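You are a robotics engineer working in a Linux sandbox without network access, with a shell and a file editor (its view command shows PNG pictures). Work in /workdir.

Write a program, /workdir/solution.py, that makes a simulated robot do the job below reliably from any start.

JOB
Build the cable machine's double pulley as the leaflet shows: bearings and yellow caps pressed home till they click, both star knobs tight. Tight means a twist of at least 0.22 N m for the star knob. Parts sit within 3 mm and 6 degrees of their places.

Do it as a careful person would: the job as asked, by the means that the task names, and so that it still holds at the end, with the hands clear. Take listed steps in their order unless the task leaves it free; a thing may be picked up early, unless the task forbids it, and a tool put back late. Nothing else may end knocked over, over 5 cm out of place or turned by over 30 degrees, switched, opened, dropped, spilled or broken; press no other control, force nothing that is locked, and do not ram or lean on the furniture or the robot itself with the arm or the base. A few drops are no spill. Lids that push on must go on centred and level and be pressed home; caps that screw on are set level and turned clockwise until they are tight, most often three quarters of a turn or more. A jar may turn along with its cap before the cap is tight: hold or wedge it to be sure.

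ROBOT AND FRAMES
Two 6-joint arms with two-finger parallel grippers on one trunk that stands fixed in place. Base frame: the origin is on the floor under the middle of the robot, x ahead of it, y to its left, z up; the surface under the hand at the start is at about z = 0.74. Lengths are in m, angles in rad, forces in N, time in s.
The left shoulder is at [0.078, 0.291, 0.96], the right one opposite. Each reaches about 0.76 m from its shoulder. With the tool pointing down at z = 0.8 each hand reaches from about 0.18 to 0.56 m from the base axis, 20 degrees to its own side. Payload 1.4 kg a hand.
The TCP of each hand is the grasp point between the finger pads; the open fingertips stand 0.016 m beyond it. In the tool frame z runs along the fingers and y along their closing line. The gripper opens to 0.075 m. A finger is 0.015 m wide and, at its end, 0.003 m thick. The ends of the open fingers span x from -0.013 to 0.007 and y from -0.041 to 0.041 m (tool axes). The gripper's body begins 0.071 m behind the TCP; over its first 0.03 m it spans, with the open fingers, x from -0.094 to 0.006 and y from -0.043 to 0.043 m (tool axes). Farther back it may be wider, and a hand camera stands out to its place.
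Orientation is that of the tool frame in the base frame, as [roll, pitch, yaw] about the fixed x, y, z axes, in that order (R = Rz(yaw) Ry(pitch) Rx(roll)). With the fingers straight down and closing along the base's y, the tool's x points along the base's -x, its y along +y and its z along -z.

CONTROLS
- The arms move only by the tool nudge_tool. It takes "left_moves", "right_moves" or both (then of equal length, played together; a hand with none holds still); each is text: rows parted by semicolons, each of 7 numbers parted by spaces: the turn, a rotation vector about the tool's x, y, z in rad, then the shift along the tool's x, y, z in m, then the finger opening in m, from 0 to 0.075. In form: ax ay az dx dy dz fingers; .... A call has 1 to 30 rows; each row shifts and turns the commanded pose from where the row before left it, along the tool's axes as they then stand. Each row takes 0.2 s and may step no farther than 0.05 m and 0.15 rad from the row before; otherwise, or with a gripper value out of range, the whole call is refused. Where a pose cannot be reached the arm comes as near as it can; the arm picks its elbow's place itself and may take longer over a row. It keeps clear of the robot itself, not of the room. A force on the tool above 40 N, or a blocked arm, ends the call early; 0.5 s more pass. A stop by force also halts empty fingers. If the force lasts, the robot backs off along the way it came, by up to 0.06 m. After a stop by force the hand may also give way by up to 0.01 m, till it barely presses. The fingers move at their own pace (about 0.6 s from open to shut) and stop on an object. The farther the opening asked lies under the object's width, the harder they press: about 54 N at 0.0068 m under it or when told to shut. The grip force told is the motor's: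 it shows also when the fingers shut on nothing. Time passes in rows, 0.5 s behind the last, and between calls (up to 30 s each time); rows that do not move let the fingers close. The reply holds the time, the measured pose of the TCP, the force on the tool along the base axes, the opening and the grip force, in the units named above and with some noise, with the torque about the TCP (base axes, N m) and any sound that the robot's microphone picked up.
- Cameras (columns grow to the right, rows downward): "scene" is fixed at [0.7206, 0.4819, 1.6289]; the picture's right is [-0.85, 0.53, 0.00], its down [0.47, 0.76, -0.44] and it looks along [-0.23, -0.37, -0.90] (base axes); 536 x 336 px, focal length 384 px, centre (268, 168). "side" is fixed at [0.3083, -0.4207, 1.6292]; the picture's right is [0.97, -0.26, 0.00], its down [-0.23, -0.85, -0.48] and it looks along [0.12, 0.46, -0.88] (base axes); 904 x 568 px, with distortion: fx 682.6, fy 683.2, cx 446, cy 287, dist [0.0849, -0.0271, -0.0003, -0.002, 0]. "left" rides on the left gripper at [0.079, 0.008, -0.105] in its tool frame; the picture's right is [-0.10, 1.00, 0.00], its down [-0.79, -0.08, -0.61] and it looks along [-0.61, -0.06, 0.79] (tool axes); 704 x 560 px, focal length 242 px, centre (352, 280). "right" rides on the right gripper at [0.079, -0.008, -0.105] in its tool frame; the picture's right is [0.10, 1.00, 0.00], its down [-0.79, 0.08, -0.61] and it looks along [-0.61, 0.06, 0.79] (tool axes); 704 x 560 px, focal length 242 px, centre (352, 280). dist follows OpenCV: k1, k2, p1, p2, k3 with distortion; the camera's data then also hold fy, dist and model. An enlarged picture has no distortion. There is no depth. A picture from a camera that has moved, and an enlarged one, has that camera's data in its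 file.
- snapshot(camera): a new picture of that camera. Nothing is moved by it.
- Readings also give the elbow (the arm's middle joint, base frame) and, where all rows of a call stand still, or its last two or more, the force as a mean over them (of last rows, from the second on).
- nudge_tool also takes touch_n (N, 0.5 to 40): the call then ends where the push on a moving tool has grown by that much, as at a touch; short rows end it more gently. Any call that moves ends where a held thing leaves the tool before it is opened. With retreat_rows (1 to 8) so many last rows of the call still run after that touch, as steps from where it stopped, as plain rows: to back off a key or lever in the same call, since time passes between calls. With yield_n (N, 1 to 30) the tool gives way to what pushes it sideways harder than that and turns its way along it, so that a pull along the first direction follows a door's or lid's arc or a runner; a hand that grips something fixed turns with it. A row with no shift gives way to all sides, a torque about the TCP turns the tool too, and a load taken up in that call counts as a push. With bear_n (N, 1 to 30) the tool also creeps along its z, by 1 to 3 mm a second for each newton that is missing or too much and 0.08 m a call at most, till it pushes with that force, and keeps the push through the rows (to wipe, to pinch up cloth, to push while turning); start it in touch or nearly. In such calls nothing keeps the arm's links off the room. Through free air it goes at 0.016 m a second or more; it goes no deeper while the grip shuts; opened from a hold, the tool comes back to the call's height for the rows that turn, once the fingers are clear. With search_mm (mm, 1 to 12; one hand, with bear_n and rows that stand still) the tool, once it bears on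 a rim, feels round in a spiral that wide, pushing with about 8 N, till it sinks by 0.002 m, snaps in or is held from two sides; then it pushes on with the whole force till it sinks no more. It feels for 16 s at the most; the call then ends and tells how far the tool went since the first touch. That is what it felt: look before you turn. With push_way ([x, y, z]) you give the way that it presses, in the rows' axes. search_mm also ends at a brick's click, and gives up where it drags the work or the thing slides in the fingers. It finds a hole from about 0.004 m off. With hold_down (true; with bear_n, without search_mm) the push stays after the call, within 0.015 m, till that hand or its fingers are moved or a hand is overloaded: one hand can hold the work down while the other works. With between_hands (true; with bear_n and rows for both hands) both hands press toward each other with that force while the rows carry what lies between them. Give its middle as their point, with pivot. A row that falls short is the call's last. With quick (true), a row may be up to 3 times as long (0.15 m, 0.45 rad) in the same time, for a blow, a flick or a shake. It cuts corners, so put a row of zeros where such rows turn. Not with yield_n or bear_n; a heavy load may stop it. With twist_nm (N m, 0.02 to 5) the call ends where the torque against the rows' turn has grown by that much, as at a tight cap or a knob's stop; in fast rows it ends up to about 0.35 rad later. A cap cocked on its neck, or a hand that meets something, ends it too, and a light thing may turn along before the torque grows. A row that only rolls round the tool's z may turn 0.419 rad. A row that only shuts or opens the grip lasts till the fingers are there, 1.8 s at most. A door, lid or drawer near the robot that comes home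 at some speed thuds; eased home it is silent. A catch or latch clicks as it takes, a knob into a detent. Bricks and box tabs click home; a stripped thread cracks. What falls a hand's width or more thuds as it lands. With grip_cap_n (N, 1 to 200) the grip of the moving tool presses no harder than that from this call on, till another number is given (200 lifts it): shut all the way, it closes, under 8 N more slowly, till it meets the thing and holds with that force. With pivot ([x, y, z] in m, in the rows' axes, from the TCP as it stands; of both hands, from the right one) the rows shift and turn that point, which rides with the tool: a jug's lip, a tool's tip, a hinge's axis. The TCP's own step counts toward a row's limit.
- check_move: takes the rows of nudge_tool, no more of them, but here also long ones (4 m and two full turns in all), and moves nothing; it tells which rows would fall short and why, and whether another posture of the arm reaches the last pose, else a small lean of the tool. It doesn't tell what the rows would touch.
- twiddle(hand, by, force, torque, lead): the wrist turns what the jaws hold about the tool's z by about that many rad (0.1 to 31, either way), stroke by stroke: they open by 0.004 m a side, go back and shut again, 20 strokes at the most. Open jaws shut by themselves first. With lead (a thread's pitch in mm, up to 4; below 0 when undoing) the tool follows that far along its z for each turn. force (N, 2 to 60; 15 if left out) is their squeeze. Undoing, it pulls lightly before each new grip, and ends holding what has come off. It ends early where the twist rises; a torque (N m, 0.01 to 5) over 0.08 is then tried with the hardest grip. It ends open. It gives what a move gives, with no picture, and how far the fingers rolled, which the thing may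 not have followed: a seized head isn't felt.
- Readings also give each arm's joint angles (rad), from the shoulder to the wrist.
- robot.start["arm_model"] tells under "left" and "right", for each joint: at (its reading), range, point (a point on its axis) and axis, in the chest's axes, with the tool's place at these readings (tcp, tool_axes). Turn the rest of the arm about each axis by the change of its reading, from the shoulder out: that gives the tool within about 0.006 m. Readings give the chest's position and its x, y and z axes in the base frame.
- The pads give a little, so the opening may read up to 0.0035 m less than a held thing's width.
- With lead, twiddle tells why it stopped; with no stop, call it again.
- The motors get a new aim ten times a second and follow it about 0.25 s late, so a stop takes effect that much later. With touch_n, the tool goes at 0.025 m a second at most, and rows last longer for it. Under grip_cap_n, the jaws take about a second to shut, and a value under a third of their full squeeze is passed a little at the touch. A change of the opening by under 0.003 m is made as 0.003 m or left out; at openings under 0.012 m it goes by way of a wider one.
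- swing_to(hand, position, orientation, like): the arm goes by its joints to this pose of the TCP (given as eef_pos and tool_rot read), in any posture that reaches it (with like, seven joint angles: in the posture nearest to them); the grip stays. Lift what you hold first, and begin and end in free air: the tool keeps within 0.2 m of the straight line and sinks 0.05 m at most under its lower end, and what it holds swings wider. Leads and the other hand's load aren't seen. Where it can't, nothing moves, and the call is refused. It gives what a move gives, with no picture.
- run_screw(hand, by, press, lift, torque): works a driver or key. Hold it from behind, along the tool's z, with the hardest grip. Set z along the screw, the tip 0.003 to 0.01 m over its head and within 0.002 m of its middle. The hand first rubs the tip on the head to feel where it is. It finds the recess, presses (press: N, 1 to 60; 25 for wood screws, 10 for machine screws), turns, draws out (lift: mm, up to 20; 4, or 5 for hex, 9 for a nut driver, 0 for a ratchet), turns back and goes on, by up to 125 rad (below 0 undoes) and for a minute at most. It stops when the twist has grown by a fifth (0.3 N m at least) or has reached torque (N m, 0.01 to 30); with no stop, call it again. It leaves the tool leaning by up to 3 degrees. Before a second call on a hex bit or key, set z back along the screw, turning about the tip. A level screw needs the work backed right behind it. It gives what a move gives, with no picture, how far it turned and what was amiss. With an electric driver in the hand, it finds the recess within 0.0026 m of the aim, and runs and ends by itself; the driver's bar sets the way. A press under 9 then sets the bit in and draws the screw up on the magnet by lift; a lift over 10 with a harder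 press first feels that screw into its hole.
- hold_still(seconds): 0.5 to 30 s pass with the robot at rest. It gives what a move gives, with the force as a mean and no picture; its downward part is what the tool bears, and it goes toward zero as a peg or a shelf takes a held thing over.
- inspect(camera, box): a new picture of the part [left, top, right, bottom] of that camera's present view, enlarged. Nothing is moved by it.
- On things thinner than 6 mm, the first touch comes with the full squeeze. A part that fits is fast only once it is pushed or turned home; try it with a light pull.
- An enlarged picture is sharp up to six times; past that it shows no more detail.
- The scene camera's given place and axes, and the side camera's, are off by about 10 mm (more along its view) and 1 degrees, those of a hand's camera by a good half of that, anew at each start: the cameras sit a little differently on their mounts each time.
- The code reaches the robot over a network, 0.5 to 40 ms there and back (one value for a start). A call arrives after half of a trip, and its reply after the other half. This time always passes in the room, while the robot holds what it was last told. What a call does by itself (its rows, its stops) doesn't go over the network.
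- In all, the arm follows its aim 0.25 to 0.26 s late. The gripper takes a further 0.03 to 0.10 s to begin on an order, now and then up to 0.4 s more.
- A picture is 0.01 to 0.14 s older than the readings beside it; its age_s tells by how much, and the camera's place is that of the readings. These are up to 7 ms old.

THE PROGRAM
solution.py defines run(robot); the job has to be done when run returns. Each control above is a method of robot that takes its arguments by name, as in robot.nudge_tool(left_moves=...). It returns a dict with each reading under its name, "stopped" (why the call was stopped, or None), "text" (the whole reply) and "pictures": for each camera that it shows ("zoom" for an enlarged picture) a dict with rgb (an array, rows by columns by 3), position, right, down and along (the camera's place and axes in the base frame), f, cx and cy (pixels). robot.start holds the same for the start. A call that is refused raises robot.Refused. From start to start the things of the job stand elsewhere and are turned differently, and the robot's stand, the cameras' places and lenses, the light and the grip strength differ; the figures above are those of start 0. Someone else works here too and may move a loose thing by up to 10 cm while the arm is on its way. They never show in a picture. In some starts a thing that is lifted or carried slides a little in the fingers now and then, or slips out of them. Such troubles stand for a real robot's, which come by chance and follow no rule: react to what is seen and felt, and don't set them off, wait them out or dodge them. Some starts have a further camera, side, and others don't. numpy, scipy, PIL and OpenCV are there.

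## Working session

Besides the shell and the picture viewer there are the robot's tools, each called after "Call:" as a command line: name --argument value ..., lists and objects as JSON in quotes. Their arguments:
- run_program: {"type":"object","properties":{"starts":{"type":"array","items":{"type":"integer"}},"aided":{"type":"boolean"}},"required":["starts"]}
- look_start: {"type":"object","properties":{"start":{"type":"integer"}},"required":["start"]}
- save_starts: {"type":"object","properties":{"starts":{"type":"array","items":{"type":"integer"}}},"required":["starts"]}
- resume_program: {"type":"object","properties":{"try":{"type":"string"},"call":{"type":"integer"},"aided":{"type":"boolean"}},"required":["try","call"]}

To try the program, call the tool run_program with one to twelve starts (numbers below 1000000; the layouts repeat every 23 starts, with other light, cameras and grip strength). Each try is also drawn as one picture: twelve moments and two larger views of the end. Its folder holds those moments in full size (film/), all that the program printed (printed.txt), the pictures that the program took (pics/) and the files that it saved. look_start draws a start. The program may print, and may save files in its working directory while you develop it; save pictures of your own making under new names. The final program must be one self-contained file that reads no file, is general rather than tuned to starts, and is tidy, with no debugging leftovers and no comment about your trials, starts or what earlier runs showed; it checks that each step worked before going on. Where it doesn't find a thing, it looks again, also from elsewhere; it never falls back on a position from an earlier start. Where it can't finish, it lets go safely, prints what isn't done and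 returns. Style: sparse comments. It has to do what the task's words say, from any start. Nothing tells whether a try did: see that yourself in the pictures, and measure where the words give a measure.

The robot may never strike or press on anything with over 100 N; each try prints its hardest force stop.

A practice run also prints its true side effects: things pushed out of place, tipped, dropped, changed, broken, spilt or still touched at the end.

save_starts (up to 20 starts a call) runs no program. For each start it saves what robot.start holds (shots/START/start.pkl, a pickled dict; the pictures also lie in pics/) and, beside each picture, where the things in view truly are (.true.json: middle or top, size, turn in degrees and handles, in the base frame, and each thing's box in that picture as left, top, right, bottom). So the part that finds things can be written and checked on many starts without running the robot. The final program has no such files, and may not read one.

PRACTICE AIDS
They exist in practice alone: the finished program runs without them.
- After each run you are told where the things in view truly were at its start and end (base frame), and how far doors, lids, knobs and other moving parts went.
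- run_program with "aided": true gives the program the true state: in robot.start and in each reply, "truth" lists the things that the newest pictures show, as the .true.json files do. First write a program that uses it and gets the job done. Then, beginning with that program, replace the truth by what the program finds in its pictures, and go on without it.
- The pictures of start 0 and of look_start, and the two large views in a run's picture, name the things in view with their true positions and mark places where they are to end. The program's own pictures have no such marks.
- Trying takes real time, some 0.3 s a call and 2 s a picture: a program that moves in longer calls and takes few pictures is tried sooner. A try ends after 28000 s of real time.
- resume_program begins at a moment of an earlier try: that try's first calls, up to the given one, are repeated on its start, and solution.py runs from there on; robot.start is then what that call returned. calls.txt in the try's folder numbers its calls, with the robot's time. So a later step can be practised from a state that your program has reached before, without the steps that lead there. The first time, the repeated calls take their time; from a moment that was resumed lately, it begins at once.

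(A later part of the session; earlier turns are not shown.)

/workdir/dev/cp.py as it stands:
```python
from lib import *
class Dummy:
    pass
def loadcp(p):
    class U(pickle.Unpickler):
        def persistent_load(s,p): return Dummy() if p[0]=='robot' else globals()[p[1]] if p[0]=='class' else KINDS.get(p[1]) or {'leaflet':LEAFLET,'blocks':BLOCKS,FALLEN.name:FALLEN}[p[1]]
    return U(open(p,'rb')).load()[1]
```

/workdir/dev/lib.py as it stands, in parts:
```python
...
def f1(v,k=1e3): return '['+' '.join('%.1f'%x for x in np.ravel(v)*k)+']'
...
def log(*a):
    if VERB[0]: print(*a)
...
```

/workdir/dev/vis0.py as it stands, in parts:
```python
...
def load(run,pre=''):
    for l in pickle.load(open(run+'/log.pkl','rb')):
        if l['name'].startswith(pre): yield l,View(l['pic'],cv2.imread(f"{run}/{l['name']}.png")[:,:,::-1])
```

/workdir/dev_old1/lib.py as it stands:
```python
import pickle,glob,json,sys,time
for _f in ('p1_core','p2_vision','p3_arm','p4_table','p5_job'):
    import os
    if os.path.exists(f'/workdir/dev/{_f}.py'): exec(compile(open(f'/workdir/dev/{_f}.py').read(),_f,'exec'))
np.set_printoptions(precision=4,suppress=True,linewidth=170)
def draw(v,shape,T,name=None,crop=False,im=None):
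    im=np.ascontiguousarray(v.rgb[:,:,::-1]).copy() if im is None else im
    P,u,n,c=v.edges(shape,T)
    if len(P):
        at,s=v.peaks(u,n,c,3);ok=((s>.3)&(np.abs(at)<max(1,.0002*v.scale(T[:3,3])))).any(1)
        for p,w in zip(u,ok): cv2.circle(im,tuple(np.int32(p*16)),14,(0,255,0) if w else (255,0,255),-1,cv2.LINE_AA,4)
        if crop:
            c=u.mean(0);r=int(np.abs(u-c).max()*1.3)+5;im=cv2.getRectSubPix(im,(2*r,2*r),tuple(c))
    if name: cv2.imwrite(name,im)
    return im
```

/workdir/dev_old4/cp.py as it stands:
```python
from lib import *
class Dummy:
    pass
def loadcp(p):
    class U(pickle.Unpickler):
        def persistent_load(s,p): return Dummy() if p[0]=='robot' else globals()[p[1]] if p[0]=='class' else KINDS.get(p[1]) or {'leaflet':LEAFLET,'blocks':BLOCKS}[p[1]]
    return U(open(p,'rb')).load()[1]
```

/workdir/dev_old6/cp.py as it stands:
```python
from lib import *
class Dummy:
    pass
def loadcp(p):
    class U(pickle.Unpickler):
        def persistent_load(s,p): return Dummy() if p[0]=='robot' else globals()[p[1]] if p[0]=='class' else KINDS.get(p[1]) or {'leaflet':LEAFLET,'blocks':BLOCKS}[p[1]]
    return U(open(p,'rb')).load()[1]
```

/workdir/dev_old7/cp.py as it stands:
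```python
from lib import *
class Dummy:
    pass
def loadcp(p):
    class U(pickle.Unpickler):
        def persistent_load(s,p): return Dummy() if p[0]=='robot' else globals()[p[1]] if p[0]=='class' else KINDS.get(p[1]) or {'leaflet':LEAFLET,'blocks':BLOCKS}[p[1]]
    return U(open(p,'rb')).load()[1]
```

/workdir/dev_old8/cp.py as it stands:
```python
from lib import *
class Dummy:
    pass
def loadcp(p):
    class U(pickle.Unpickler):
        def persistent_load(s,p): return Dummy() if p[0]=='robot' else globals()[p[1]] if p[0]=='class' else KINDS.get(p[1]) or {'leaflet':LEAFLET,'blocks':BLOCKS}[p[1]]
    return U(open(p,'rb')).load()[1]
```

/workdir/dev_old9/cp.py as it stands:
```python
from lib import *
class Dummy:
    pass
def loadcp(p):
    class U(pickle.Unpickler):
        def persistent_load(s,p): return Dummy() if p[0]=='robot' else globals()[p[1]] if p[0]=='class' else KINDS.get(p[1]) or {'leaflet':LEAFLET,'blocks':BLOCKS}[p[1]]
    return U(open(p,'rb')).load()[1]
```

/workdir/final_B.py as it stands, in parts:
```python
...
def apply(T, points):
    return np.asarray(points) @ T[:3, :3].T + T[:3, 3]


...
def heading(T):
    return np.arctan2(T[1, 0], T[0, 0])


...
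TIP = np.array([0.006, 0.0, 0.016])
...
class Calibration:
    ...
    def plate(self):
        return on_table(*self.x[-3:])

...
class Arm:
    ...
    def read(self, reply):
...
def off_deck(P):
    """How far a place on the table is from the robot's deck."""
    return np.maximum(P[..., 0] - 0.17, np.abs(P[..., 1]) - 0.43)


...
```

View /workdir/runs/043_start692/film.png

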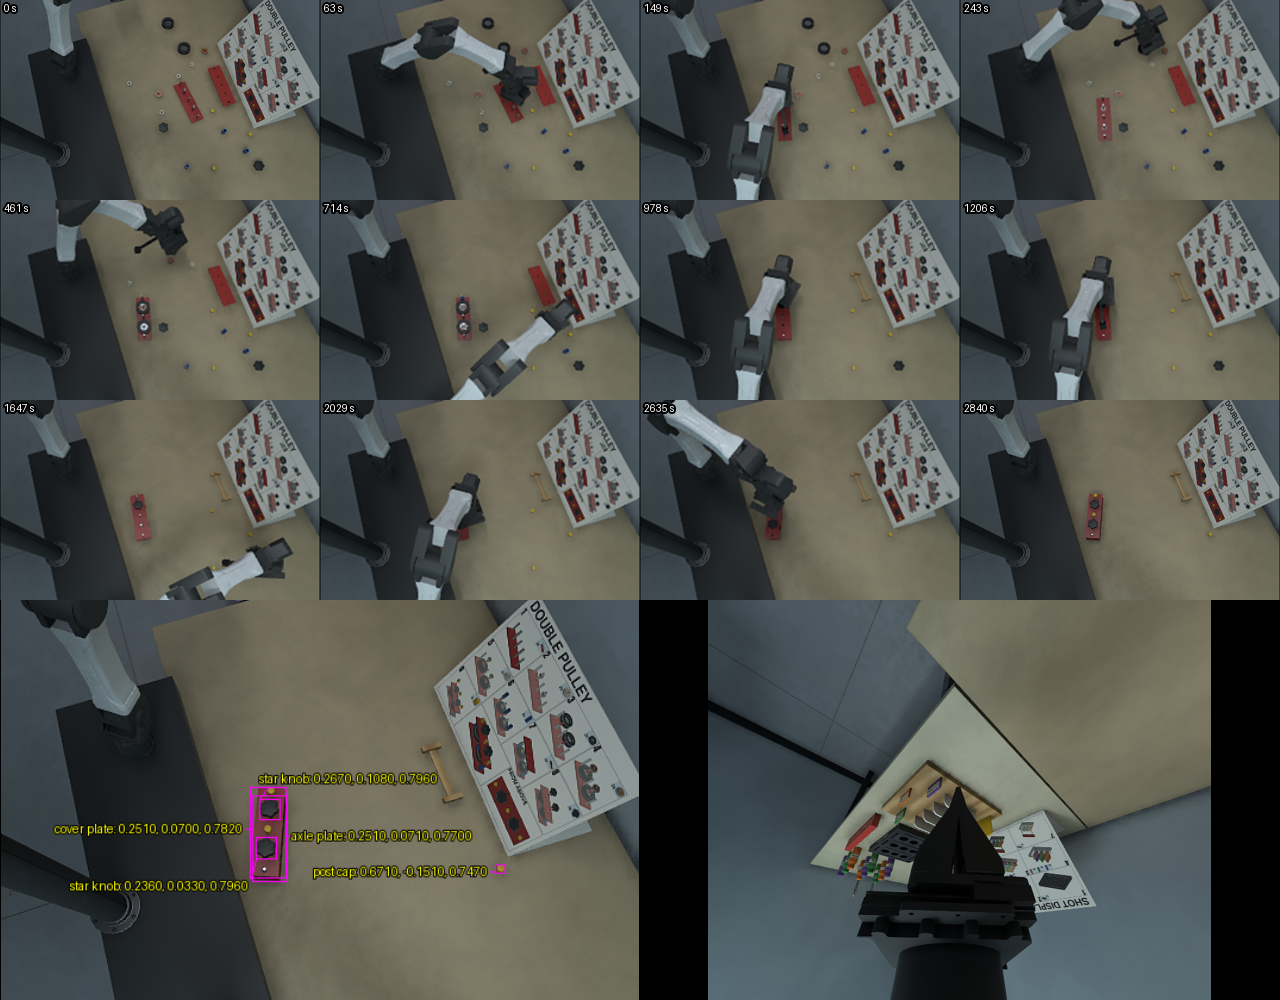

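```bash
cd /workdir/dev; cat > /tmp/t2.py <<'E'
import sys; sys.path.insert(0,'/workdir/dev')
from cp import *
for d in sorted(glob.glob('/workdir/runs/040_start*')):
    out=[]
    for p in sorted(glob.glob(d+'/cp*.pkl'))[-7:]:
        job=loadcp(p)
        if len(job.mounted) in (12,13,14): out.append('%d: %s %.0f (%.0f)'%(len(job.mounted),f1(job.plate.T[:2,3]),np.degrees(heading(job.plate.T)),1e3*off_deck(apply(job.plate.T,[[-.081,0,0],[.081,0,0]])).min()))
    print(d[-3:],' | '.join(out))
E
python3 /tmp/t2.py; ls ../runs/043_start692/pics | grep png | sort -n | awk -F_ '$1>560{printf "%s ",$1}'
```

```text
599 12: [336.4 80.9] 59 (125) | 13: [337.9 80.6] 59 (127) | 14: [336.2 81.2] 59 (125)
600 12: [286.3 58.3] -105 (95) | 13: [282.8 62.5] -104 (93) | 14: [282.5 63.5] -106 (91)
601 12: [311.8 -4.2] 75 (121) | 13: [311.4 -4.7] 75 (120) | 14: [311.5 -5.3] 74 (119)
603 12: [409.2 373.3] 92 (237) | 13: [408.5 374.1] 91 (237) | 14: [408.0 376.1] 91 (237)
605 
609 12: [287.9 -2.7] -106 (96) | 13: [286.7 -4.9] -107 (94) | 14: [289.1 -4.8] -107 (96)
610 12: [288.2 4.8] -90 (118) | 13: [287.9 2.4] -92 (116) | 14: [287.5 3.7] -92 (115)
611 12: [262.2 3.8] -90 (92) | 13: [258.6 0.2] -88 (86) | 13: [260.1 2.3] -88 (88) | 14: [259.8 1.6] -90 (90)
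614 12: [283.8 58.7] -105 (93) | 13: [283.6 60.5] -105 (92) | 13: [289.4 63.4] -104 (100) | 14: [287.9 60.2] -104 (98)
617 12: [312.6 -73.7] -105 (122) | 12: [321.3 -68.8] -106 (129) | 13: [316.0 -67.7] -108 (121) | 14: [316.4 -66.2] -108 (121)
619 12: [260.2 130.6] -88 (87) | 13: [260.2 130.1] -89 (88) | 14: [262.6 128.6] -89 (91)
620 12: [315.6 12.7] -104 (126) | 13: [309.7 13.0] -106 (117) | 14: [313.7 12.3] -107 (120)
565 567 574 577 578 582 597 603 605 615 617 618 620 629 633 649 665 678 690 705 718 737 753 765 776 788 813 837 862 890 913 932 948 963 977 993 1008 1025 1035 1039 1041 1060 1062 1070 1072 1073 1075 1085 1092 1097 1111 1121 1133 1146 1160 1174 1187 1198 1211 1225 1246 1270 1294 1319 1344 1376 1407 1411 1412 1413 1414 1415 1416 1417 1418 1419 1422 1425 1429 1447 1464 1469 1471 1482 1484 1485 1487 1490 1502 1515 1517 1528 1531 1533 1542 1545 1546 1548 1562 1564 1573 1576 1577 1578 1579 1580 1581 1582 1583 1584 1587 1590 1591 1592 1593 1594 1595 1596 1597 1598 1601 1605 1606 1607 1608 1609 1610 1611 1612 1613 1616 1619 1620 1621 1622 1623 1624 1625 1626 1627 1630 1633 1634 1635 1636 1637 1638 1639 1640 1641 1644 1647 1648 1649 1650 1651 1652 1653 1654 1655 1658 1662 1663 1664 1665 1666 1667 1668 1669 1670 1673 
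```

```bash
cd /workdir; python3 - <<'E'
import cv2,numpy as np,json
d='runs/043_start692/pics/'
for i in [633,649,690,737,788,813,837,862,890,913,932,948,963,977,993,1008,1025,1035,1097,1111,1160,1211,1225,1246,1270,1294,1319,1344,1376,1407,1425,1429,1447,1464]:
    j=json.load(open(d+'%d_zoom.json'%i)); p=np.array(j['position']);a=np.array(j['along']);dn=np.array(j['down'])
    print(i,np.round(p+0.1315*a+0.0*dn,4),np.round(np.degrees(np.arctan2(a[1],a[0]))))
ids=[913,977,1025,1097,1270,1319,1344,1376,1407,1425,1447,1464]
ims=[cv2.resize(cv2.imread(d+'%d_zoom.png'%i),(470,374)) for i in ids]
for im,i in zip(ims,ids): cv2.putText(im,str(i),(5,20),0,.7,(0,0,255),2)
cv2.imwrite('/tmp/a.png',np.vstack([np.hstack(ims[i:i+4]) for i in (0,4,8)]))
E
```

```text
633 [0.2958 0.0942 0.8479] 79.0
649 [0.2944 0.0912 0.8247] 79.0
690 [0.294  0.0922 0.8283] 79.0
737 [0.2932 0.0895 0.8263] 79.0
788 [0.2908 0.0913 0.8272] 79.0
813 [0.287  0.0914 0.8256] 80.0
837 [0.2857 0.0914 0.8232] 82.0
862 [0.2805 0.0924 0.8259] 81.0
890 [0.2821 0.0963 0.8409] 101.0
913 [0.2811 0.0944 0.8182] 105.0
932 [0.2811 0.0953 0.8168] 103.0
948 [0.2804 0.0946 0.818 ] 103.0
963 [0.282  0.0963 0.8165] 103.0
977 [0.2828 0.0947 0.819 ] 102.0
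993 [0.2814 0.0944 0.8166] 102.0
1008 [0.2828 0.094  0.8173] 103.0
1025 [0.2819 0.096  0.8149] 105.0
1035 [0.2811 0.0933 0.8534] 100.0
1097 [0.2669 0.0184 0.8478] 86.0
1111 [0.2671 0.0182 0.8242] 72.0
1160 [0.2652 0.0204 0.8212] 71.0
1211 [0.2632 0.0214 0.8176] 71.0
1225 [0.263  0.0227 0.816 ] 71.0
1246 [0.2592 0.0233 0.8167] 72.0
1270 [0.2549 0.024  0.8158] 72.0
1294 [0.2494 0.0262 0.8146] 71.0
1319 [0.2448 0.0284 0.8142] 72.0
1344 [0.2405 0.0292 0.8133] 72.0
1376 [0.236  0.032  0.8127] 72.0
1407 [0.2317 0.0343 0.812 ] 72.0
1425 [0.2372 0.0401 0.8458] -102.0
1429 [0.2354 0.0352 0.8381] 1.0
1447 [0.2338 0.0342 0.8145] 42.0
1464 [0.2381 0.0311 0.8532] -14.0
```

View /tmp/a.png

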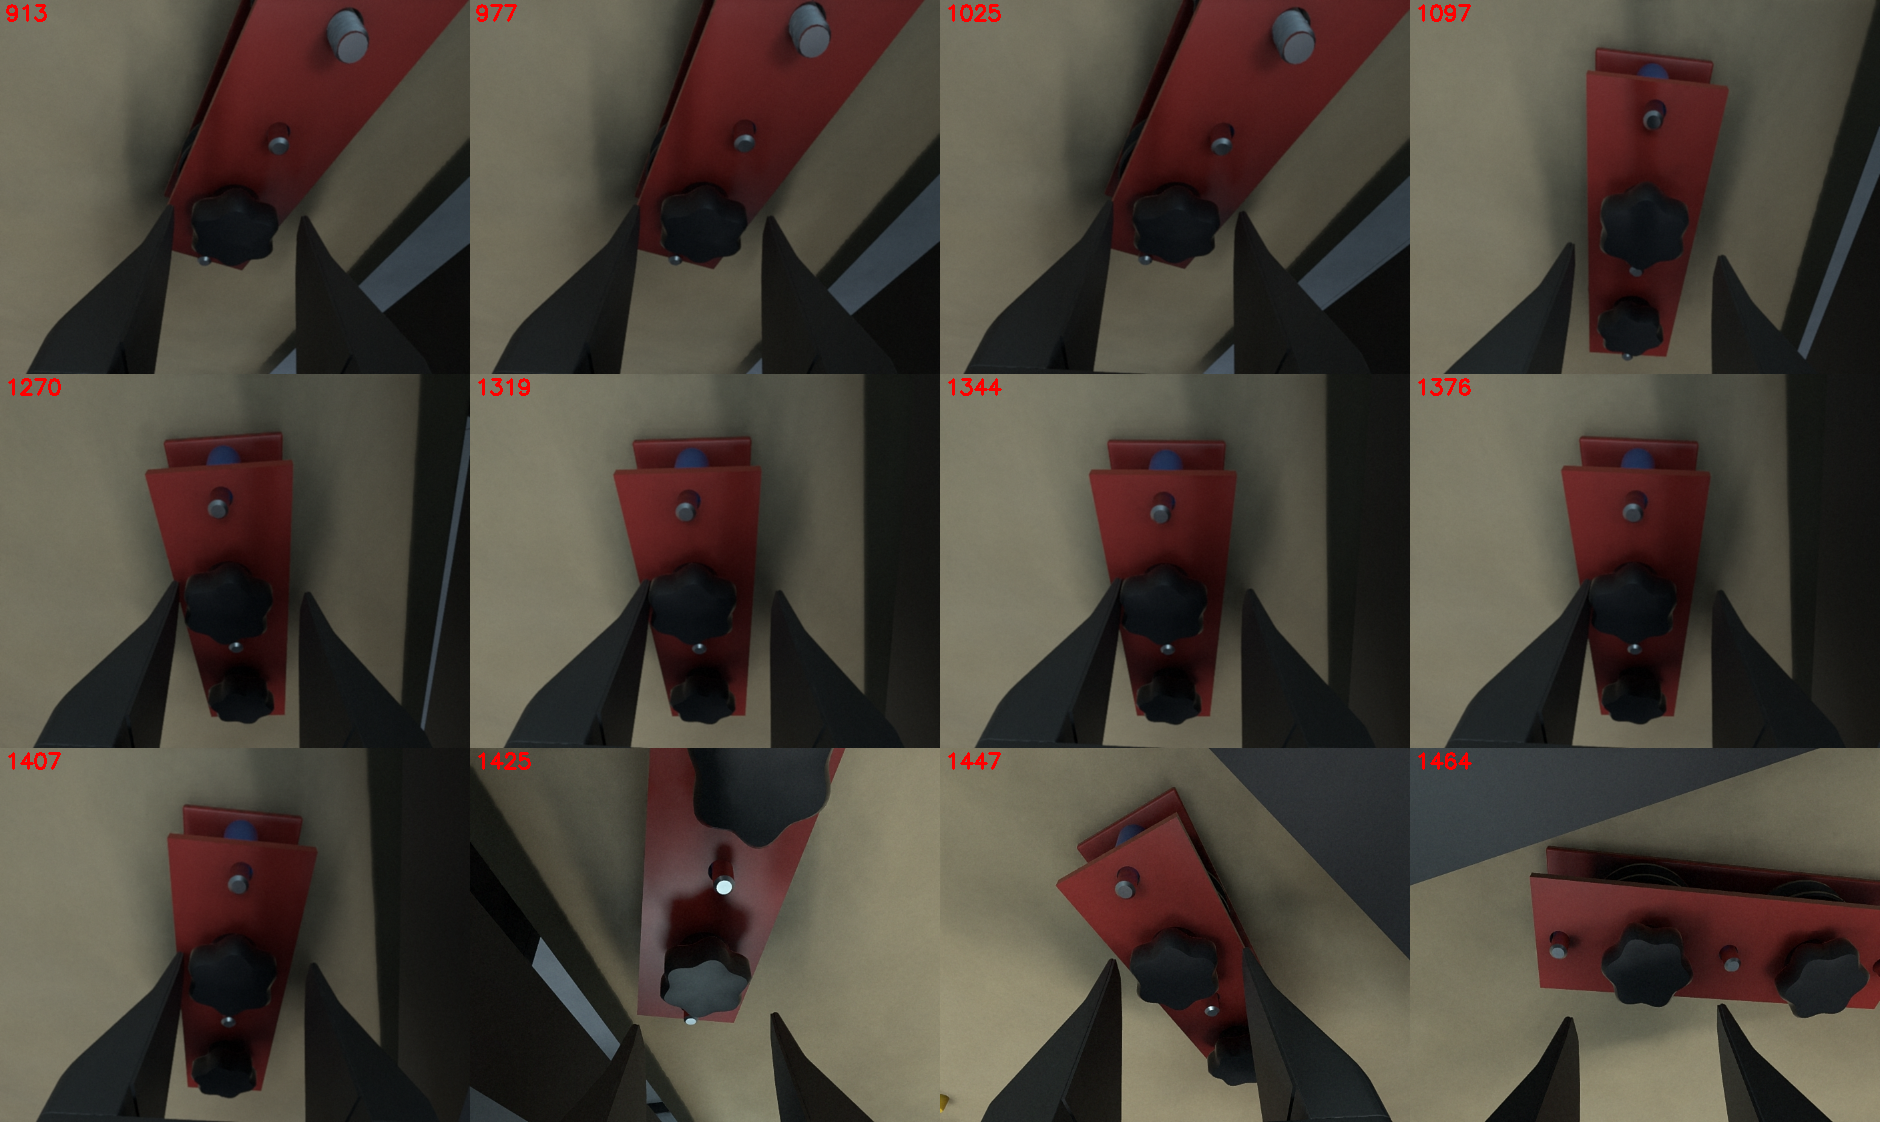

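```bash
cd /workdir; python3 - <<'E'
L=[l.split() for l in open('runs/043_start692/calls.txt')]
t0=0;row=[]
for l in L:
    n,t,k=int(l[0]),float(l[1]),l[3]
    if 590<n<1420:
        if k=='inspect':
            print(n,' '.join(row));row=[]
        else: row.append(('S' if k=='swing_to' else '')+'%.1f'%(t-t0))
    t0=t
E
```

```text
595 2.0 0.9 2.3 5.0
611 1.5 1.2 1.1 1.2 1.1 1.2 0.7 2.1 2.8 2.7 2.8 1.9 1.0 2.1 5.0
623 1.4 1.2 0.7 2.0 2.7 2.7 2.8 1.9 1.0 2.3 5.0
635 1.5 1.3 0.7 2.0 2.7 2.8 2.7 2.0 1.0 3.1 5.0
649 1.6 1.1 1.2 1.1 0.8 2.3 2.8 2.7 3.0 1.9 1.0 2.7 5.0
662 1.4 1.2 1.1 0.8 2.1 2.8 2.7 2.7 2.0 0.9 2.6 4.9
680 1.4 1.2 1.1 1.2 1.1 1.2 1.1 1.1 0.8 2.2 2.7 2.8 2.7 2.0 0.9 2.6 4.9
696 1.5 1.2 1.1 1.2 1.1 1.1 0.8 2.1 2.8 2.7 2.8 1.9 1.0 2.7 5.0
707 1.4 0.8 2.1 2.8 2.7 2.7 2.0 0.9 2.6 5.1
718 1.4 0.7 2.2 2.7 2.8 2.7 2.0 0.9 2.8 4.9
730 1.5 1.1 0.8 2.3 2.7 2.8 2.8 2.2 0.9 3.0 4.9
754 1.4 1.2 1.1 1.2 1.1 1.1 1.2 1.1 1.2 1.1 1.2 1.1 1.1 1.2 0.7 2.4 2.8 2.7 2.8 2.1 0.9 3.0 5.0
778 1.7 1.2 1.1 1.2 1.2 1.1 1.2 1.1 1.2 1.1 1.2 1.1 1.2 1.1 0.8 1.9 2.8 2.7 2.7 2.2 0.9 2.8 4.9
802 1.4 1.1 1.2 1.1 1.2 1.1 1.2 1.1 1.1 1.2 1.1 1.2 1.1 1.1 0.8 2.2 2.7 2.8 2.7 2.4 1.1 2.8 4.9
829 1.5 1.2 1.2 1.1 1.2 1.1 1.2 1.2 1.2 1.1 1.2 1.1 1.2 1.1 0.7 2.2 1.9 1.8 1.7 1.8 1.7 1.1 2.8 2.2 S0.7 4.4
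852 1.7 1.1 1.2 1.1 1.2 1.1 1.8 1.1 1.1 1.2 1.7 0.8 2.0 1.8 1.7 1.8 1.7 1.8 1.3 1.2 2.7 3.4
871 1.6 1.1 1.2 1.1 1.1 1.2 1.1 0.8 2.2 1.7 1.8 1.7 1.8 1.7 1.5 1.2 2.1 3.2
886 1.6 1.2 1.1 0.7 2.2 1.7 1.8 1.7 1.8 1.7 1.5 1.3 2.3 3.2
901 1.6 1.2 1.1 0.7 2.4 1.7 1.8 1.7 1.8 1.7 1.5 1.2 2.3 3.2
915 1.6 1.2 0.7 2.1 1.8 1.7 1.8 1.7 1.8 1.5 1.2 2.3 3.4
930 1.5 1.1 1.2 0.7 2.0 1.7 1.8 1.7 1.8 1.7 1.6 1.1 2.3 3.4
945 1.6 1.1 1.2 0.7 2.2 1.7 1.7 1.8 1.7 1.8 1.5 1.2 2.1 3.2
962 1.5 1.1 1.2 0.7 2.4 1.7 1.8 1.7 1.6 1.7 1.5 1.6 1.5 1.6 2.7 3.2
972 1.5 1.2 0.7 2.2 1.7 1.6 1.1 2.6 1.9
976 S2.8 6.6 0.9
978 2.9
996 1.7 1.2 1.7 1.2 1.1 1.8 0.7 2.1 3.2 5.5 2.0 1.7 0.8 1.9 3.0 S0.9 2.9
998 5.2
1006 1.3 1.1 1.8 1.7 0.8 1.7 3.2
1008 5.0
1009 
1011 1.8
1021 3.2 1.2 1.1 1.2 1.1 1.1 1.2 1.1 1.2
1028 3.8 4.5 1.6 0.7 2.6 1.9
1032 4.1 S0.7 2.8
1046 3.4 1.2 1.7 1.8 0.7 2.2 2.7 2.8 2.7 2.6 0.7 2.2 5.1
1056 3.2 2.2 2.7 2.8 2.7 2.0 0.7 2.3 5.2
1068 3.3 1.1 0.8 1.9 2.8 2.7 2.8 1.9 0.7 2.2 5.1
1080 3.4 1.1 0.8 2.2 2.7 2.8 2.7 2.0 0.7 2.4 5.1
1094 3.4 1.3 1.3 1.1 0.8 2.1 2.7 2.8 2.7 2.0 0.7 2.4 5.1
1108 3.4 1.1 1.2 1.1 0.8 1.9 2.7 2.8 2.8 1.9 0.7 2.2 5.1
1120 3.4 1.1 0.8 2.2 2.7 2.8 2.7 2.0 0.7 2.3 5.0
1131 3.3 0.8 2.1 2.8 2.7 2.8 1.9 0.8 2.3 5.2
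1144 3.5 1.1 1.2 0.7 2.2 2.7 2.8 2.7 2.0 0.7 2.2 5.1
1158 3.4 1.1 1.1 1.2 0.7 2.4 2.9 2.8 2.7 2.0 0.7 2.4 5.1
1178 3.4 1.3 1.1 1.2 1.1 1.1 1.2 1.1 1.1 1.2 0.7 2.2 2.7 2.8 2.7 2.0 0.7 2.2 5.1
1202 3.4 1.2 1.1 1.2 1.1 1.2 1.1 1.1 1.2 1.1 1.2 1.1 1.2 1.1 0.7 2.2 2.7 2.8 2.7 2.0 0.7 2.4 5.1
1226 3.4 1.2 1.1 1.2 1.1 1.1 1.2 1.1 1.2 1.1 1.2 1.1 1.1 1.2 0.7 2.2 2.7 2.8 2.7 2.0 0.7 2.4 5.3
1250 3.5 1.2 1.1 1.2 1.1 1.2 1.1 1.2 1.1 1.1 1.2 1.1 1.2 1.1 0.8 2.1 2.8 2.7 2.8 1.9 0.7 2.4 5.3
1275 3.5 1.1 1.3 1.1 1.2 1.1 1.2 1.1 1.2 1.1 1.1 1.2 1.1 1.2 0.7 2.4 2.8 2.7 2.7 1.8 1.5 1.0 2.7 5.6
1306 3.5 1.2 1.1 1.2 1.1 1.2 1.1 1.1 1.2 1.1 1.2 1.1 1.2 1.1 0.8 2.2 1.7 1.8 1.7 1.8 1.7 1.8 1.7 1.8 1.7 1.7 1.6 0.9 3.0 5.5
1337 3.6 1.2 1.1 1.2 1.1 1.2 1.1 1.1 1.2 1.1 1.2 1.1 1.2 1.1 0.8 1.9 1.8 1.7 1.8 1.7 1.8 1.7 1.8 1.7 1.7 1.8 1.5 1.0 3.0 5.3
1341 4.3 S0.7 6.2
1342 
1343 
1344 
1345 
1346 
1347 
1348 
1349 
1352 S4.8 5.4
1355 S12.9 3.4
1359 2.1 S0.8 5.9
1376 3.6 1.2 1.7 1.2 1.9 1.8 0.7 2.6 2.7 1.8 1.7 1.8 1.7 0.8 2.3 4.9
1393 3.6 1.1 1.2 1.1 0.7 2.2 1.7 1.8 1.7 1.6 1.5 2.1 1.7 0.9 2.6 2.0
1398 S3.2 5.8 S0.8 5.3
1400 2.2
1411 1.2 1.3 1.9 1.2 1.1 1.1 1.8 0.7 1.8 3.1
1413 5.3
1414 
1416 2.0
1419 1.3 1.1
```

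```bash
cd /workdir/dev; cat > /tmp/t3.py <<'E'
import sys; sys.path.insert(0,'/workdir/dev')
from lib import *
import re
for d in sorted(glob.glob('/workdir/runs/040_start*')):
    L=pickle.load(open(d+'/log.pkl','rb'))['LOG']
    lines=open(d+'/out.txt').read().split('\n')
    marks=[(int(l.split('/')[0]),l) for l in lines if 'SCREW' in l or 'CHECKPOINT' in l]
    for (a,l),(b,_) in zip(marks,marks[1:]):
        if 'SCREW' not in l: continue
        S=[e for e in L if a<e['call']<b]
        out=[];
        for i,e in enumerate(S):
            if e['by']=='follow' and abs(e['q'][5]-e['q0'][5])>.8 and i>3:
                n=0
                while i+1+n<len(S) and S[i+1+n]['by']=='pulse': n+=1
                out.append((n,e['aims'][-1]-e['q']))
        print(d[-3:],l.split(' ',1)[1][:50],'pulses',[n for n,_ in out])
        if len(out)>3: print('     first',f1(out[0][1]),'last',f1(out[-1][1]))
E
python3 /tmp/t3.py
```

```text
599 SCREW right [  6.     -56.3771 133.6229] pulses [4, 6, 3, 2, 1, 4, 2, 1, 4, 2, 1, 0]
     first [-2.1 -6.2 -10.0 -0.1 -2.1 3.3] last [3.3 -15.7 3.8 1.3 -2.7 0.1]
599 SCREW left [   6.     -136.6224   53.3776] pulses [2, 3, 0, 3, 2, 1, 2, 2, 4, 2, 2, 5]
     first [1.3 -6.0 1.1 -9.6 0.6 -4.6] last [-3.4 -10.7 2.1 -5.6 0.6 -1.5]
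600 SCREW left [  12.     -135.4688   54.5312] pulses [3, 0, 3, 3, 3, 2, 2, 3, 1, 1, 3, 14]
     first [-2.3 3.2 -4.6 0.1 2.4 -1.6] last [0.6 16.8 -24.2 0.9 -1.7 1.1]
600 SCREW right [  6.     -53.4037 101.5963] pulses [1, 0, 1, 1, 1, 0, 1, 1, 1, 3, 2, 1, 1, 2, 3, 1, 6, 2]
     first [0.3 -10.8 3.8 -2.5 -1.9 -3.9] last [-1.2 -18.4 3.6 6.8 0.9 -5.0]
601 SCREW right [ 12.     -58.3062 131.6938] pulses [4, 2, 1, 2, 3, 3, 1, 3, 5, 3, 2, 9]
     first [-3.8 -6.5 -2.0 -1.8 1.1 -2.7] last [-6.5 -7.5 -11.7 8.3 2.0 -7.3]
601 SCREW left [   6.     -155.0537   34.9463] pulses [2, 0, 2, 9, 1, 4, 1, 4, 3, 3, 4, 1]
     first [-4.2 -3.9 -2.7 -8.0 1.0 -5.2] last [-6.8 -5.8 -0.2 -6.0 -0.7 -9.5]
603 SCREW left [   6.     -104.5359   85.4641] pulses [0, 2, 3, 1, 1, 1, 2, 1, 2, 2, 4, 1]
     first [-1.5 -6.2 -0.5 -4.5 -2.2 0.2] last [-6.2 5.2 -10.4 -2.0 -5.0 -9.3]
603 SCREW left [  6.     -91.4042  98.5958] pulses [3, 2, 1, 2, 2, 3, 1, 3, 1, 3, 3, 2]
     first [1.5 -13.3 -2.7 3.6 1.4 5.5] last [1.9 -3.3 -2.8 -0.9 1.8 -0.5]
609 SCREW right [ 12.     -50.5304 139.4696] pulses [1, 4, 3, 1, 6, 3, 4, 4, 4, 4, 9, 7]
     first [-0.9 0.3 0.7 -6.4 -1.7 0.1] last [2.9 32.4 -19.7 -5.5 0.0 7.5]
609 SCREW right [  6.     -59.7832 100.2168] pulses [6, 1, 1, 2, 3, 7, 3, 5, 4, 2, 3, 3, 3, 1, 1, 5, 3, 6]
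     first [2.6 -6.7 8.8 -2.3 1.0 -3.7] last [5.6 5.7 7.2 -8.5 1.0 -0.2]
610 SCREW right [  6.     -48.4851 111.5149] pulses [2, 4, 4, 1, 2, 2, 1, 1, 1, 5, 3, 1, 4, 1, 2, 2, 1, 2]
     first [-2.2 -5.5 -10.7 11.6 -4.3 -8.8] last [5.6 4.3 -4.1 4.1 1.7 0.3]
610 SCREW right [  6.     -55.7383 109.2617] pulses [7, 2, 1, 3, 1, 1, 1, 3, 1, 1, 1, 1, 1, 3, 5, 2, 5]
     first [-2.0 -1.8 2.4 4.8 -1.9 -2.9] last [2.4 6.7 9.9 -8.3 2.6 -1.4]
611 SCREW right [  6.     -50.3408  89.6592] pulses [11, 3, 2, 1, 2, 2, 3, 3, 3, 4, 5, 14, 14, 7, 6, 14, 14]
     first [1.5 -2.5 0.1 6.3 1.1 -0.5] last [0.1 20.5 -27.6 10.2 -1.6 -3.7]
611 SCREW right [  6.     -57.5162  92.4838] pulses [4, 2, 2, 3, 3, 2, 1, 2, 2, 1, 14, 9, 14, 5, 1, 14, 14, 14]
     first [-0.2 -4.5 2.9 1.2 1.3 -5.6] last [0.0 13.6 11.4 -27.9 -1.3 -5.7]
614 SCREW right [ 12.     -45.4096 129.5904] pulses [4, 6, 2, 7, 2, 3, 1, 1, 3, 1, 3, 1, 2, 4, 2, 3, 3, 3]
     first [1.3 -3.8 -17.9 -0.8 0.9 -2.3] last [3.8 -2.1 7.7 -15.2 -2.9 -2.6]
614 SCREW right [  6.     -53.3749  96.6251] pulses [2, 3, 3, 2, 1, 5, 2, 1, 2, 6, 7, 1, 3, 1, 4, 5, 14]
     first [1.8 -7.6 7.9 7.3 2.5 -5.2] last [3.9 -18.4 35.3 -11.3 0.6 5.7]
614 SCREW left [   6.    -101.964   58.036] pulses [3]
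617 SCREW right [  6.     -64.4668 125.5332] pulses [1, 2, 1, 1, 5, 2, 1, 4, 0, 2, 4, 8]
     first [-0.9 -10.3 1.3 -5.9 2.4 0.5] last [-1.9 -15.3 13.0 -13.7 1.9 -1.1]
617 SCREW right [ 12.     -64.8571 125.1429] pulses []
617 SCREW right [  6.     -71.4935 118.5065] pulses [1, 5, 1, 0, 5, 2, 1, 1, 3, 5, 1, 1]
     first [-1.5 -3.0 -3.5 0.6 -0.6 -0.6] last [-2.9 -11.1 4.2 -8.0 -1.8 -1.5]
619 SCREW left [  6.     -87.9998  82.0002] pulses [3, 1, 4, 2, 1, 1, 1, 1, 1, 1, 0, 1, 3, 1, 0, 2, 0, 3]
     first [-1.5 -7.7 -0.6 1.1 -1.7 1.7] last [-2.1 -11.5 6.4 -7.1 1.4 1.8]
619 SCREW left [  6.     -91.5865  63.4135] pulses [6, 3, 3, 2, 2, 1, 1, 0, 0, 4, 1, 3, 1, 4, 4, 3, 1, 3]
     first [-2.0 3.8 -0.8 -5.4 -3.3 4.0] last [1.2 -12.8 9.5 -10.5 -2.4 0.3]
620 SCREW right [  6.     -56.9758 133.0242] pulses [2, 5, 4, 4, 3, 4, 6, 3, 3, 6, 1, 14]
     first [-1.6 -9.1 -5.9 -0.5 -2.9 -1.3] last [-6.7 1.7 -33.4 22.7 -7.7 -1.8]
620 SCREW right [  6.     -61.4723 128.5277] pulses [2, 3, 4, 4, 1, 3, 3, 2, 2, 5, 3, 1]
     first [1.7 -8.1 -3.4 -14.5 0.4 5.7] last [4.6 -5.9 -5.4 -3.0 -1.2 7.9]
```

```bash
cd /workdir/dev; cat > /tmp/t4.py <<'E'
import sys; sys.path.insert(0,'/workdir/dev')
from lib import *
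d='/workdir/runs/040_start'+sys.argv[1]
L=pickle.load(open(d+'/log.pkl','rb'))['LOG']
lines=open(d+'/out.txt').read().split('\n')
marks=[(int(l.split('/')[0]),l) for l in lines if 'SCREW' in l or 'CHECKPOINT' in l]
(a,l),(b,_)=[m for m in zip(marks,marks[1:]) if 'SCREW' in m[0][1]][int(sys.argv[2])]
S=[e for e in L if a<e['call']<b]
idx=[i for i,e in enumerate(S) if e['by']=='follow' and abs(e['q'][5]-e['q0'][5])>.8 and i>3]
for i in idx: e=S[i];print(e['call'],'aim-q',f1(e['aims'][-1]-e['q']),'tip',f1(apply(e['tool'],TIP)),e['wrench'])
k=int(sys.argv[3])
for e in S[idx[k]-3:idx[k]+20]:
    print(e['call'],e['by'],'kick',f1(e['aims'][0]-e['q0']),'dq',f1(e['q']-e['q0']),'tip',f1(apply(e['tool'],TIP)),e['wrench'][3:])
    for l in lines:
        if l.startswith('%d/'%e['call']): print('      ',l[:150])
E
python3 /tmp/t4.py 611 1 15
```

```text
995 aim-q [-0.2 -4.5 2.9 1.2 1.3 -5.6] tip [257.5 -41.3 805.1] [ 0.01  0.02 -0.01  0.5  -0.1  -0.8 ]
1009 aim-q [-1.0 -5.0 3.5 -1.9 -1.5 -6.6] tip [257.3 -41.3 805.1] [-0.02  0.03  0.01  0.9   1.8   0.1 ]
1021 aim-q [-0.1 -0.2 2.0 -4.7 1.5 -4.7] tip [257.1 -42.6 805.7] [ 0.    0.    0.02  0.3  -0.7  -0.6 ]
1033 aim-q [-3.1 1.6 1.7 -3.0 -2.6 -8.2] tip [257.0 -42.0 805.6] [ 0.01 -0.05 -0.02  0.   -0.1  -0.2 ]
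1046 aim-q [-0.7 4.6 3.0 -9.9 -2.3 -4.1] tip [257.1 -43.3 806.5] [ 0.01 -0.02 -0.03 -0.1   0.    0.1 ]
1059 aim-q [-0.7 6.5 2.8 -7.1 -2.6 -8.4] tip [256.7 -42.3 806.6] [-0.06  0.01 -0.01  1.3   1.4  -0.2 ]
1071 aim-q [-0.5 5.2 3.7 -12.0 -2.7 -4.0] tip [257.0 -43.2 805.8] [ 0.04 -0.05  0.02 -0.7   0.   -0.8 ]
1082 aim-q [-1.9 5.9 3.6 -14.2 -3.3 -6.7] tip [256.2 -43.1 805.4] [-0.01 -0.02  0.03 -0.3   0.1  -1.3 ]
1094 aim-q [-2.3 7.0 6.9 -19.9 -4.1 -8.8] tip [255.6 -43.5 806.2] [-0.03  0.04 -0.01  0.7   0.8   0.6 ]
1106 aim-q [-0.5 9.7 4.9 -19.5 -3.1 -7.8] tip [255.4 -43.8 806.3] [-0.02 -0.03 -0.01 -0.4   1.6  -0.2 ]
1117 aim-q [2.2 13.7 3.0 -21.8 -1.5 -6.0] tip [255.1 -46.4 806.3] [ 0.03 -0.02 -0.04 -1.2   0.1  -0.4 ]
1141 aim-q [-2.0 12.5 4.3 -19.6 -1.2 -6.0] tip [252.6 -44.1 807.0] [-0.03 -0.01 -0.04  0.4   1.5  -1.1 ]
1165 aim-q [-0.9 13.9 8.8 -26.4 -2.3 -7.0] tip [254.8 -45.0 806.7] [ 0.04  0.01  0.   -0.2  -0.1  -0.8 ]
1196 aim-q [-3.1 14.8 7.9 -21.0 -4.0 -10.0] tip [254.3 -45.5 806.2] [-0.01  0.    0.02  1.6   1.5  -0.8 ]
1218 aim-q [0.7 17.0 7.6 -21.1 -3.1 -5.7] tip [256.6 -45.0 806.3] [-0.03  0.02  0.01  0.8   0.8   0.6 ]
1236 aim-q [-2.3 17.5 6.0 -25.0 -3.7 -7.1] tip [255.2 -45.3 806.2] [ 0.04  0.   -0.01 -0.1  -0.8   0.5 ]
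1268 aim-q [0.5 15.0 6.3 -26.3 -2.7 -6.2] tip [255.7 -46.9 805.5] [ 0.04 -0.01 -0.01 -0.5   0.2  -0.8 ]
1300 aim-q [0.0 13.6 11.4 -27.9 -1.3 -5.7] tip [256.4 -46.3 806.0] [ 0.01 -0.03  0.04  0.2   0.4  -0.7 ]
1233 push_along kick [-0.0 42.9 26.6 33.0 43.6 49.2] dq [7.0 1.9 0.2 15.1 -1.9 101.2] tip [255.0 -37.0 795.3] [-3.3 -2.7  6.5]
       1233/172   twist 0.094 of 0.100: -0.03 [ 0.51 -0.48  0.06 -3.3  -2.7   6.5 ] [1.7 -3.1 -2.5]
1234 relax kick [1.7 33.2 1.0 12.2 8.8 5.2] dq [-2.0 -3.9 -1.4 -0.3 -0.8 -1.1] tip [256.2 -36.4 796.7] [ 1.   1.5 -0.2]
1235 set_opening kick [1.1 0.1 -1.4 -1.6 -1.9 -5.6] dq [-0.4 -1.3 0.3 5.4 0.6 -0.2] tip [255.5 -37.5 797.1] [ 0.4  1.7 -2.2]
1236 follow kick [21.4 -69.4 67.9 -100.1 44.7 -132.8] dq [105.7 10.0 -62.1 -141.3 -88.8 -1989.4] tip [255.2 -45.3 806.2] [-0.1 -0.8  0.5]
1238 pulse kick [-16.5 82.5 -34.7 -69.7 -2.9 22.0] dq [-4.4 34.8 -18.9 -8.9 0.5 6.2] tip [258.7 -42.4 799.2] [ 3.1  3.5 -2.2]
1239 pulse kick [-1.2 -3.9 25.4 -58.2 -2.9 -6.8] dq [0.1 -1.6 7.6 -0.8 0.2 -2.0] tip [257.3 -44.5 798.2] [ 0.2  0.7 -2.1]
1240 pulse kick [-1.2 -3.9 -2.8 -52.8 -27.8 -6.8] dq [1.3 -0.4 -0.5 0.1 -5.2 0.6] tip [256.3 -43.6 798.4] [ 1.  -0.2 -2.4]
1241 pulse kick [-1.2 -3.9 -2.8 -52.3 25.4 -6.8] dq [0.6 0.3 -0.6 -1.1 6.9 1.4] tip [257.4 -43.8 798.5] [ 2.2  2.3 -2.2]
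1242 pulse kick [-1.2 -3.9 -2.8 -50.1 -2.9 -6.8] dq [-1.7 0.3 -0.0 -0.1 -1.9 -1.9] tip [257.6 -43.9 798.4] [ 1.8  1.6 -1.8]
1243 pulse kick [-1.2 -3.9 -2.8 -50.0 -2.9 -6.8] dq [-0.4 -0.3 0.1 0.2 0.1 -0.2] tip [257.7 -44.1 798.4] [ 2.   1.5 -2. ]
1244 pulse kick [-1.2 -3.9 -2.8 -50.5 -25.9 -6.8] dq [2.1 0.2 0.4 1.4 -3.3 1.0] tip [256.3 -43.8 798.3] [ 0.2  0.1 -2.5]
1245 pulse kick [-1.2 -3.9 -2.8 -52.9 23.5 -6.8] dq [-0.0 -0.3 0.6 -0.5 5.0 0.0] tip [257.0 -44.3 798.3] [ 0.9  1.8 -2.2]
1246 pulse kick [-1.2 -3.9 -2.8 -53.1 -2.9 -6.8] dq [-0.9 0.1 -0.3 0.6 -1.7 -0.5] tip [257.0 -44.4 798.4] [ 0.5  1.3 -2.2]
1247 pulse kick [-1.2 -3.9 -2.8 -53.5 -2.9 -6.8] dq [1.7 -0.2 -0.3 -2.2 0.2 1.4] tip [256.9 -43.5 798.4] [ 1.1  2.1 -2.9]
1248 pulse kick [-1.2 -3.9 -2.8 -50.1 21.0 -6.8] dq [1.2 -0.1 -0.1 2.3 1.7 0.2] tip [256.6 -43.9 798.5] [ 0.2  0.9 -0.9]
1249 pulse kick [-1.2 -3.9 -2.8 -52.9 22.4 -6.8] dq [1.0 -0.2 -0.3 -0.2 5.2 -0.0] tip [257.2 -44.1 798.6] [ 2.7  1.8 -2. ]
1250 pulse kick [-1.2 -3.9 -2.8 -52.3 -2.9 -6.8] dq [0.4 -3.4 0.1 0.3 -0.3 0.2] tip [257.2 -43.6 799.6] [ 1.9  2.5 -1.9]
1251 pulse kick [-1.2 48.0 -2.8 -52.8 -2.9 -6.8] dq [0.3 -0.2 -0.1 0.1 -0.1 0.1] tip [257.2 -43.5 799.7] [ 0.   1.4 -2.1]
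1252 follow kick [-1.2 26.4 -2.8 -1.9 -2.9 -6.8] dq [-1.8 0.1 -0.3 10.6 -1.0 -2.0] tip [256.1 -46.0 800.0] [ 0.3  0.3 -1.9]
       1252/173 at [-3.7 6.7 16.2]
1253 relax kick [-1.2 -3.9 -2.8 -1.9 -2.9 -6.8] dq [-0.8 -0.0 0.7 5.2 0.1 0.4] tip [255.4 -47.4 800.0] [ 0.2  0.6 -2.1]
1254 set_opening kick [-0.3 -3.9 -3.5 -7.1 -2.9 -7.2] dq [-1.1 -0.4 -0.1 1.5 -0.1 -0.5] tip [255.5 -47.9 800.2] [ 0.6  1.2 -0.2]
       1254/173 grip w 37.8 f 46
1255 push_along kick [-13.0 41.3 25.2 -19.1 24.5 59.8] dq [-14.7 2.8 2.0 -3.2 20.5 187.2] tip [254.2 -47.8 798.9] [0.7 0.8 1.9]
       1255/173   twist 0.203 of 0.200: 0.02 [0.21 0.25 0.11 0.7  0.8  1.9 ] [1.3 0.6 -1.7]
1256 push_along kick [-12.3 41.4 24.7 -18.8 31.0 60.2] dq [-14.5 1.8 1.5 4.9 15.1 184.2] tip [252.4 -47.3 798.1] [-2.2 -2.   7. ]
       1256/173   twist 0.199 of 0.200: -0.01 [ 0.32  0.06  0.08 -2.2  -2.    7.  ] [2.1 0.1 -2.6]
```

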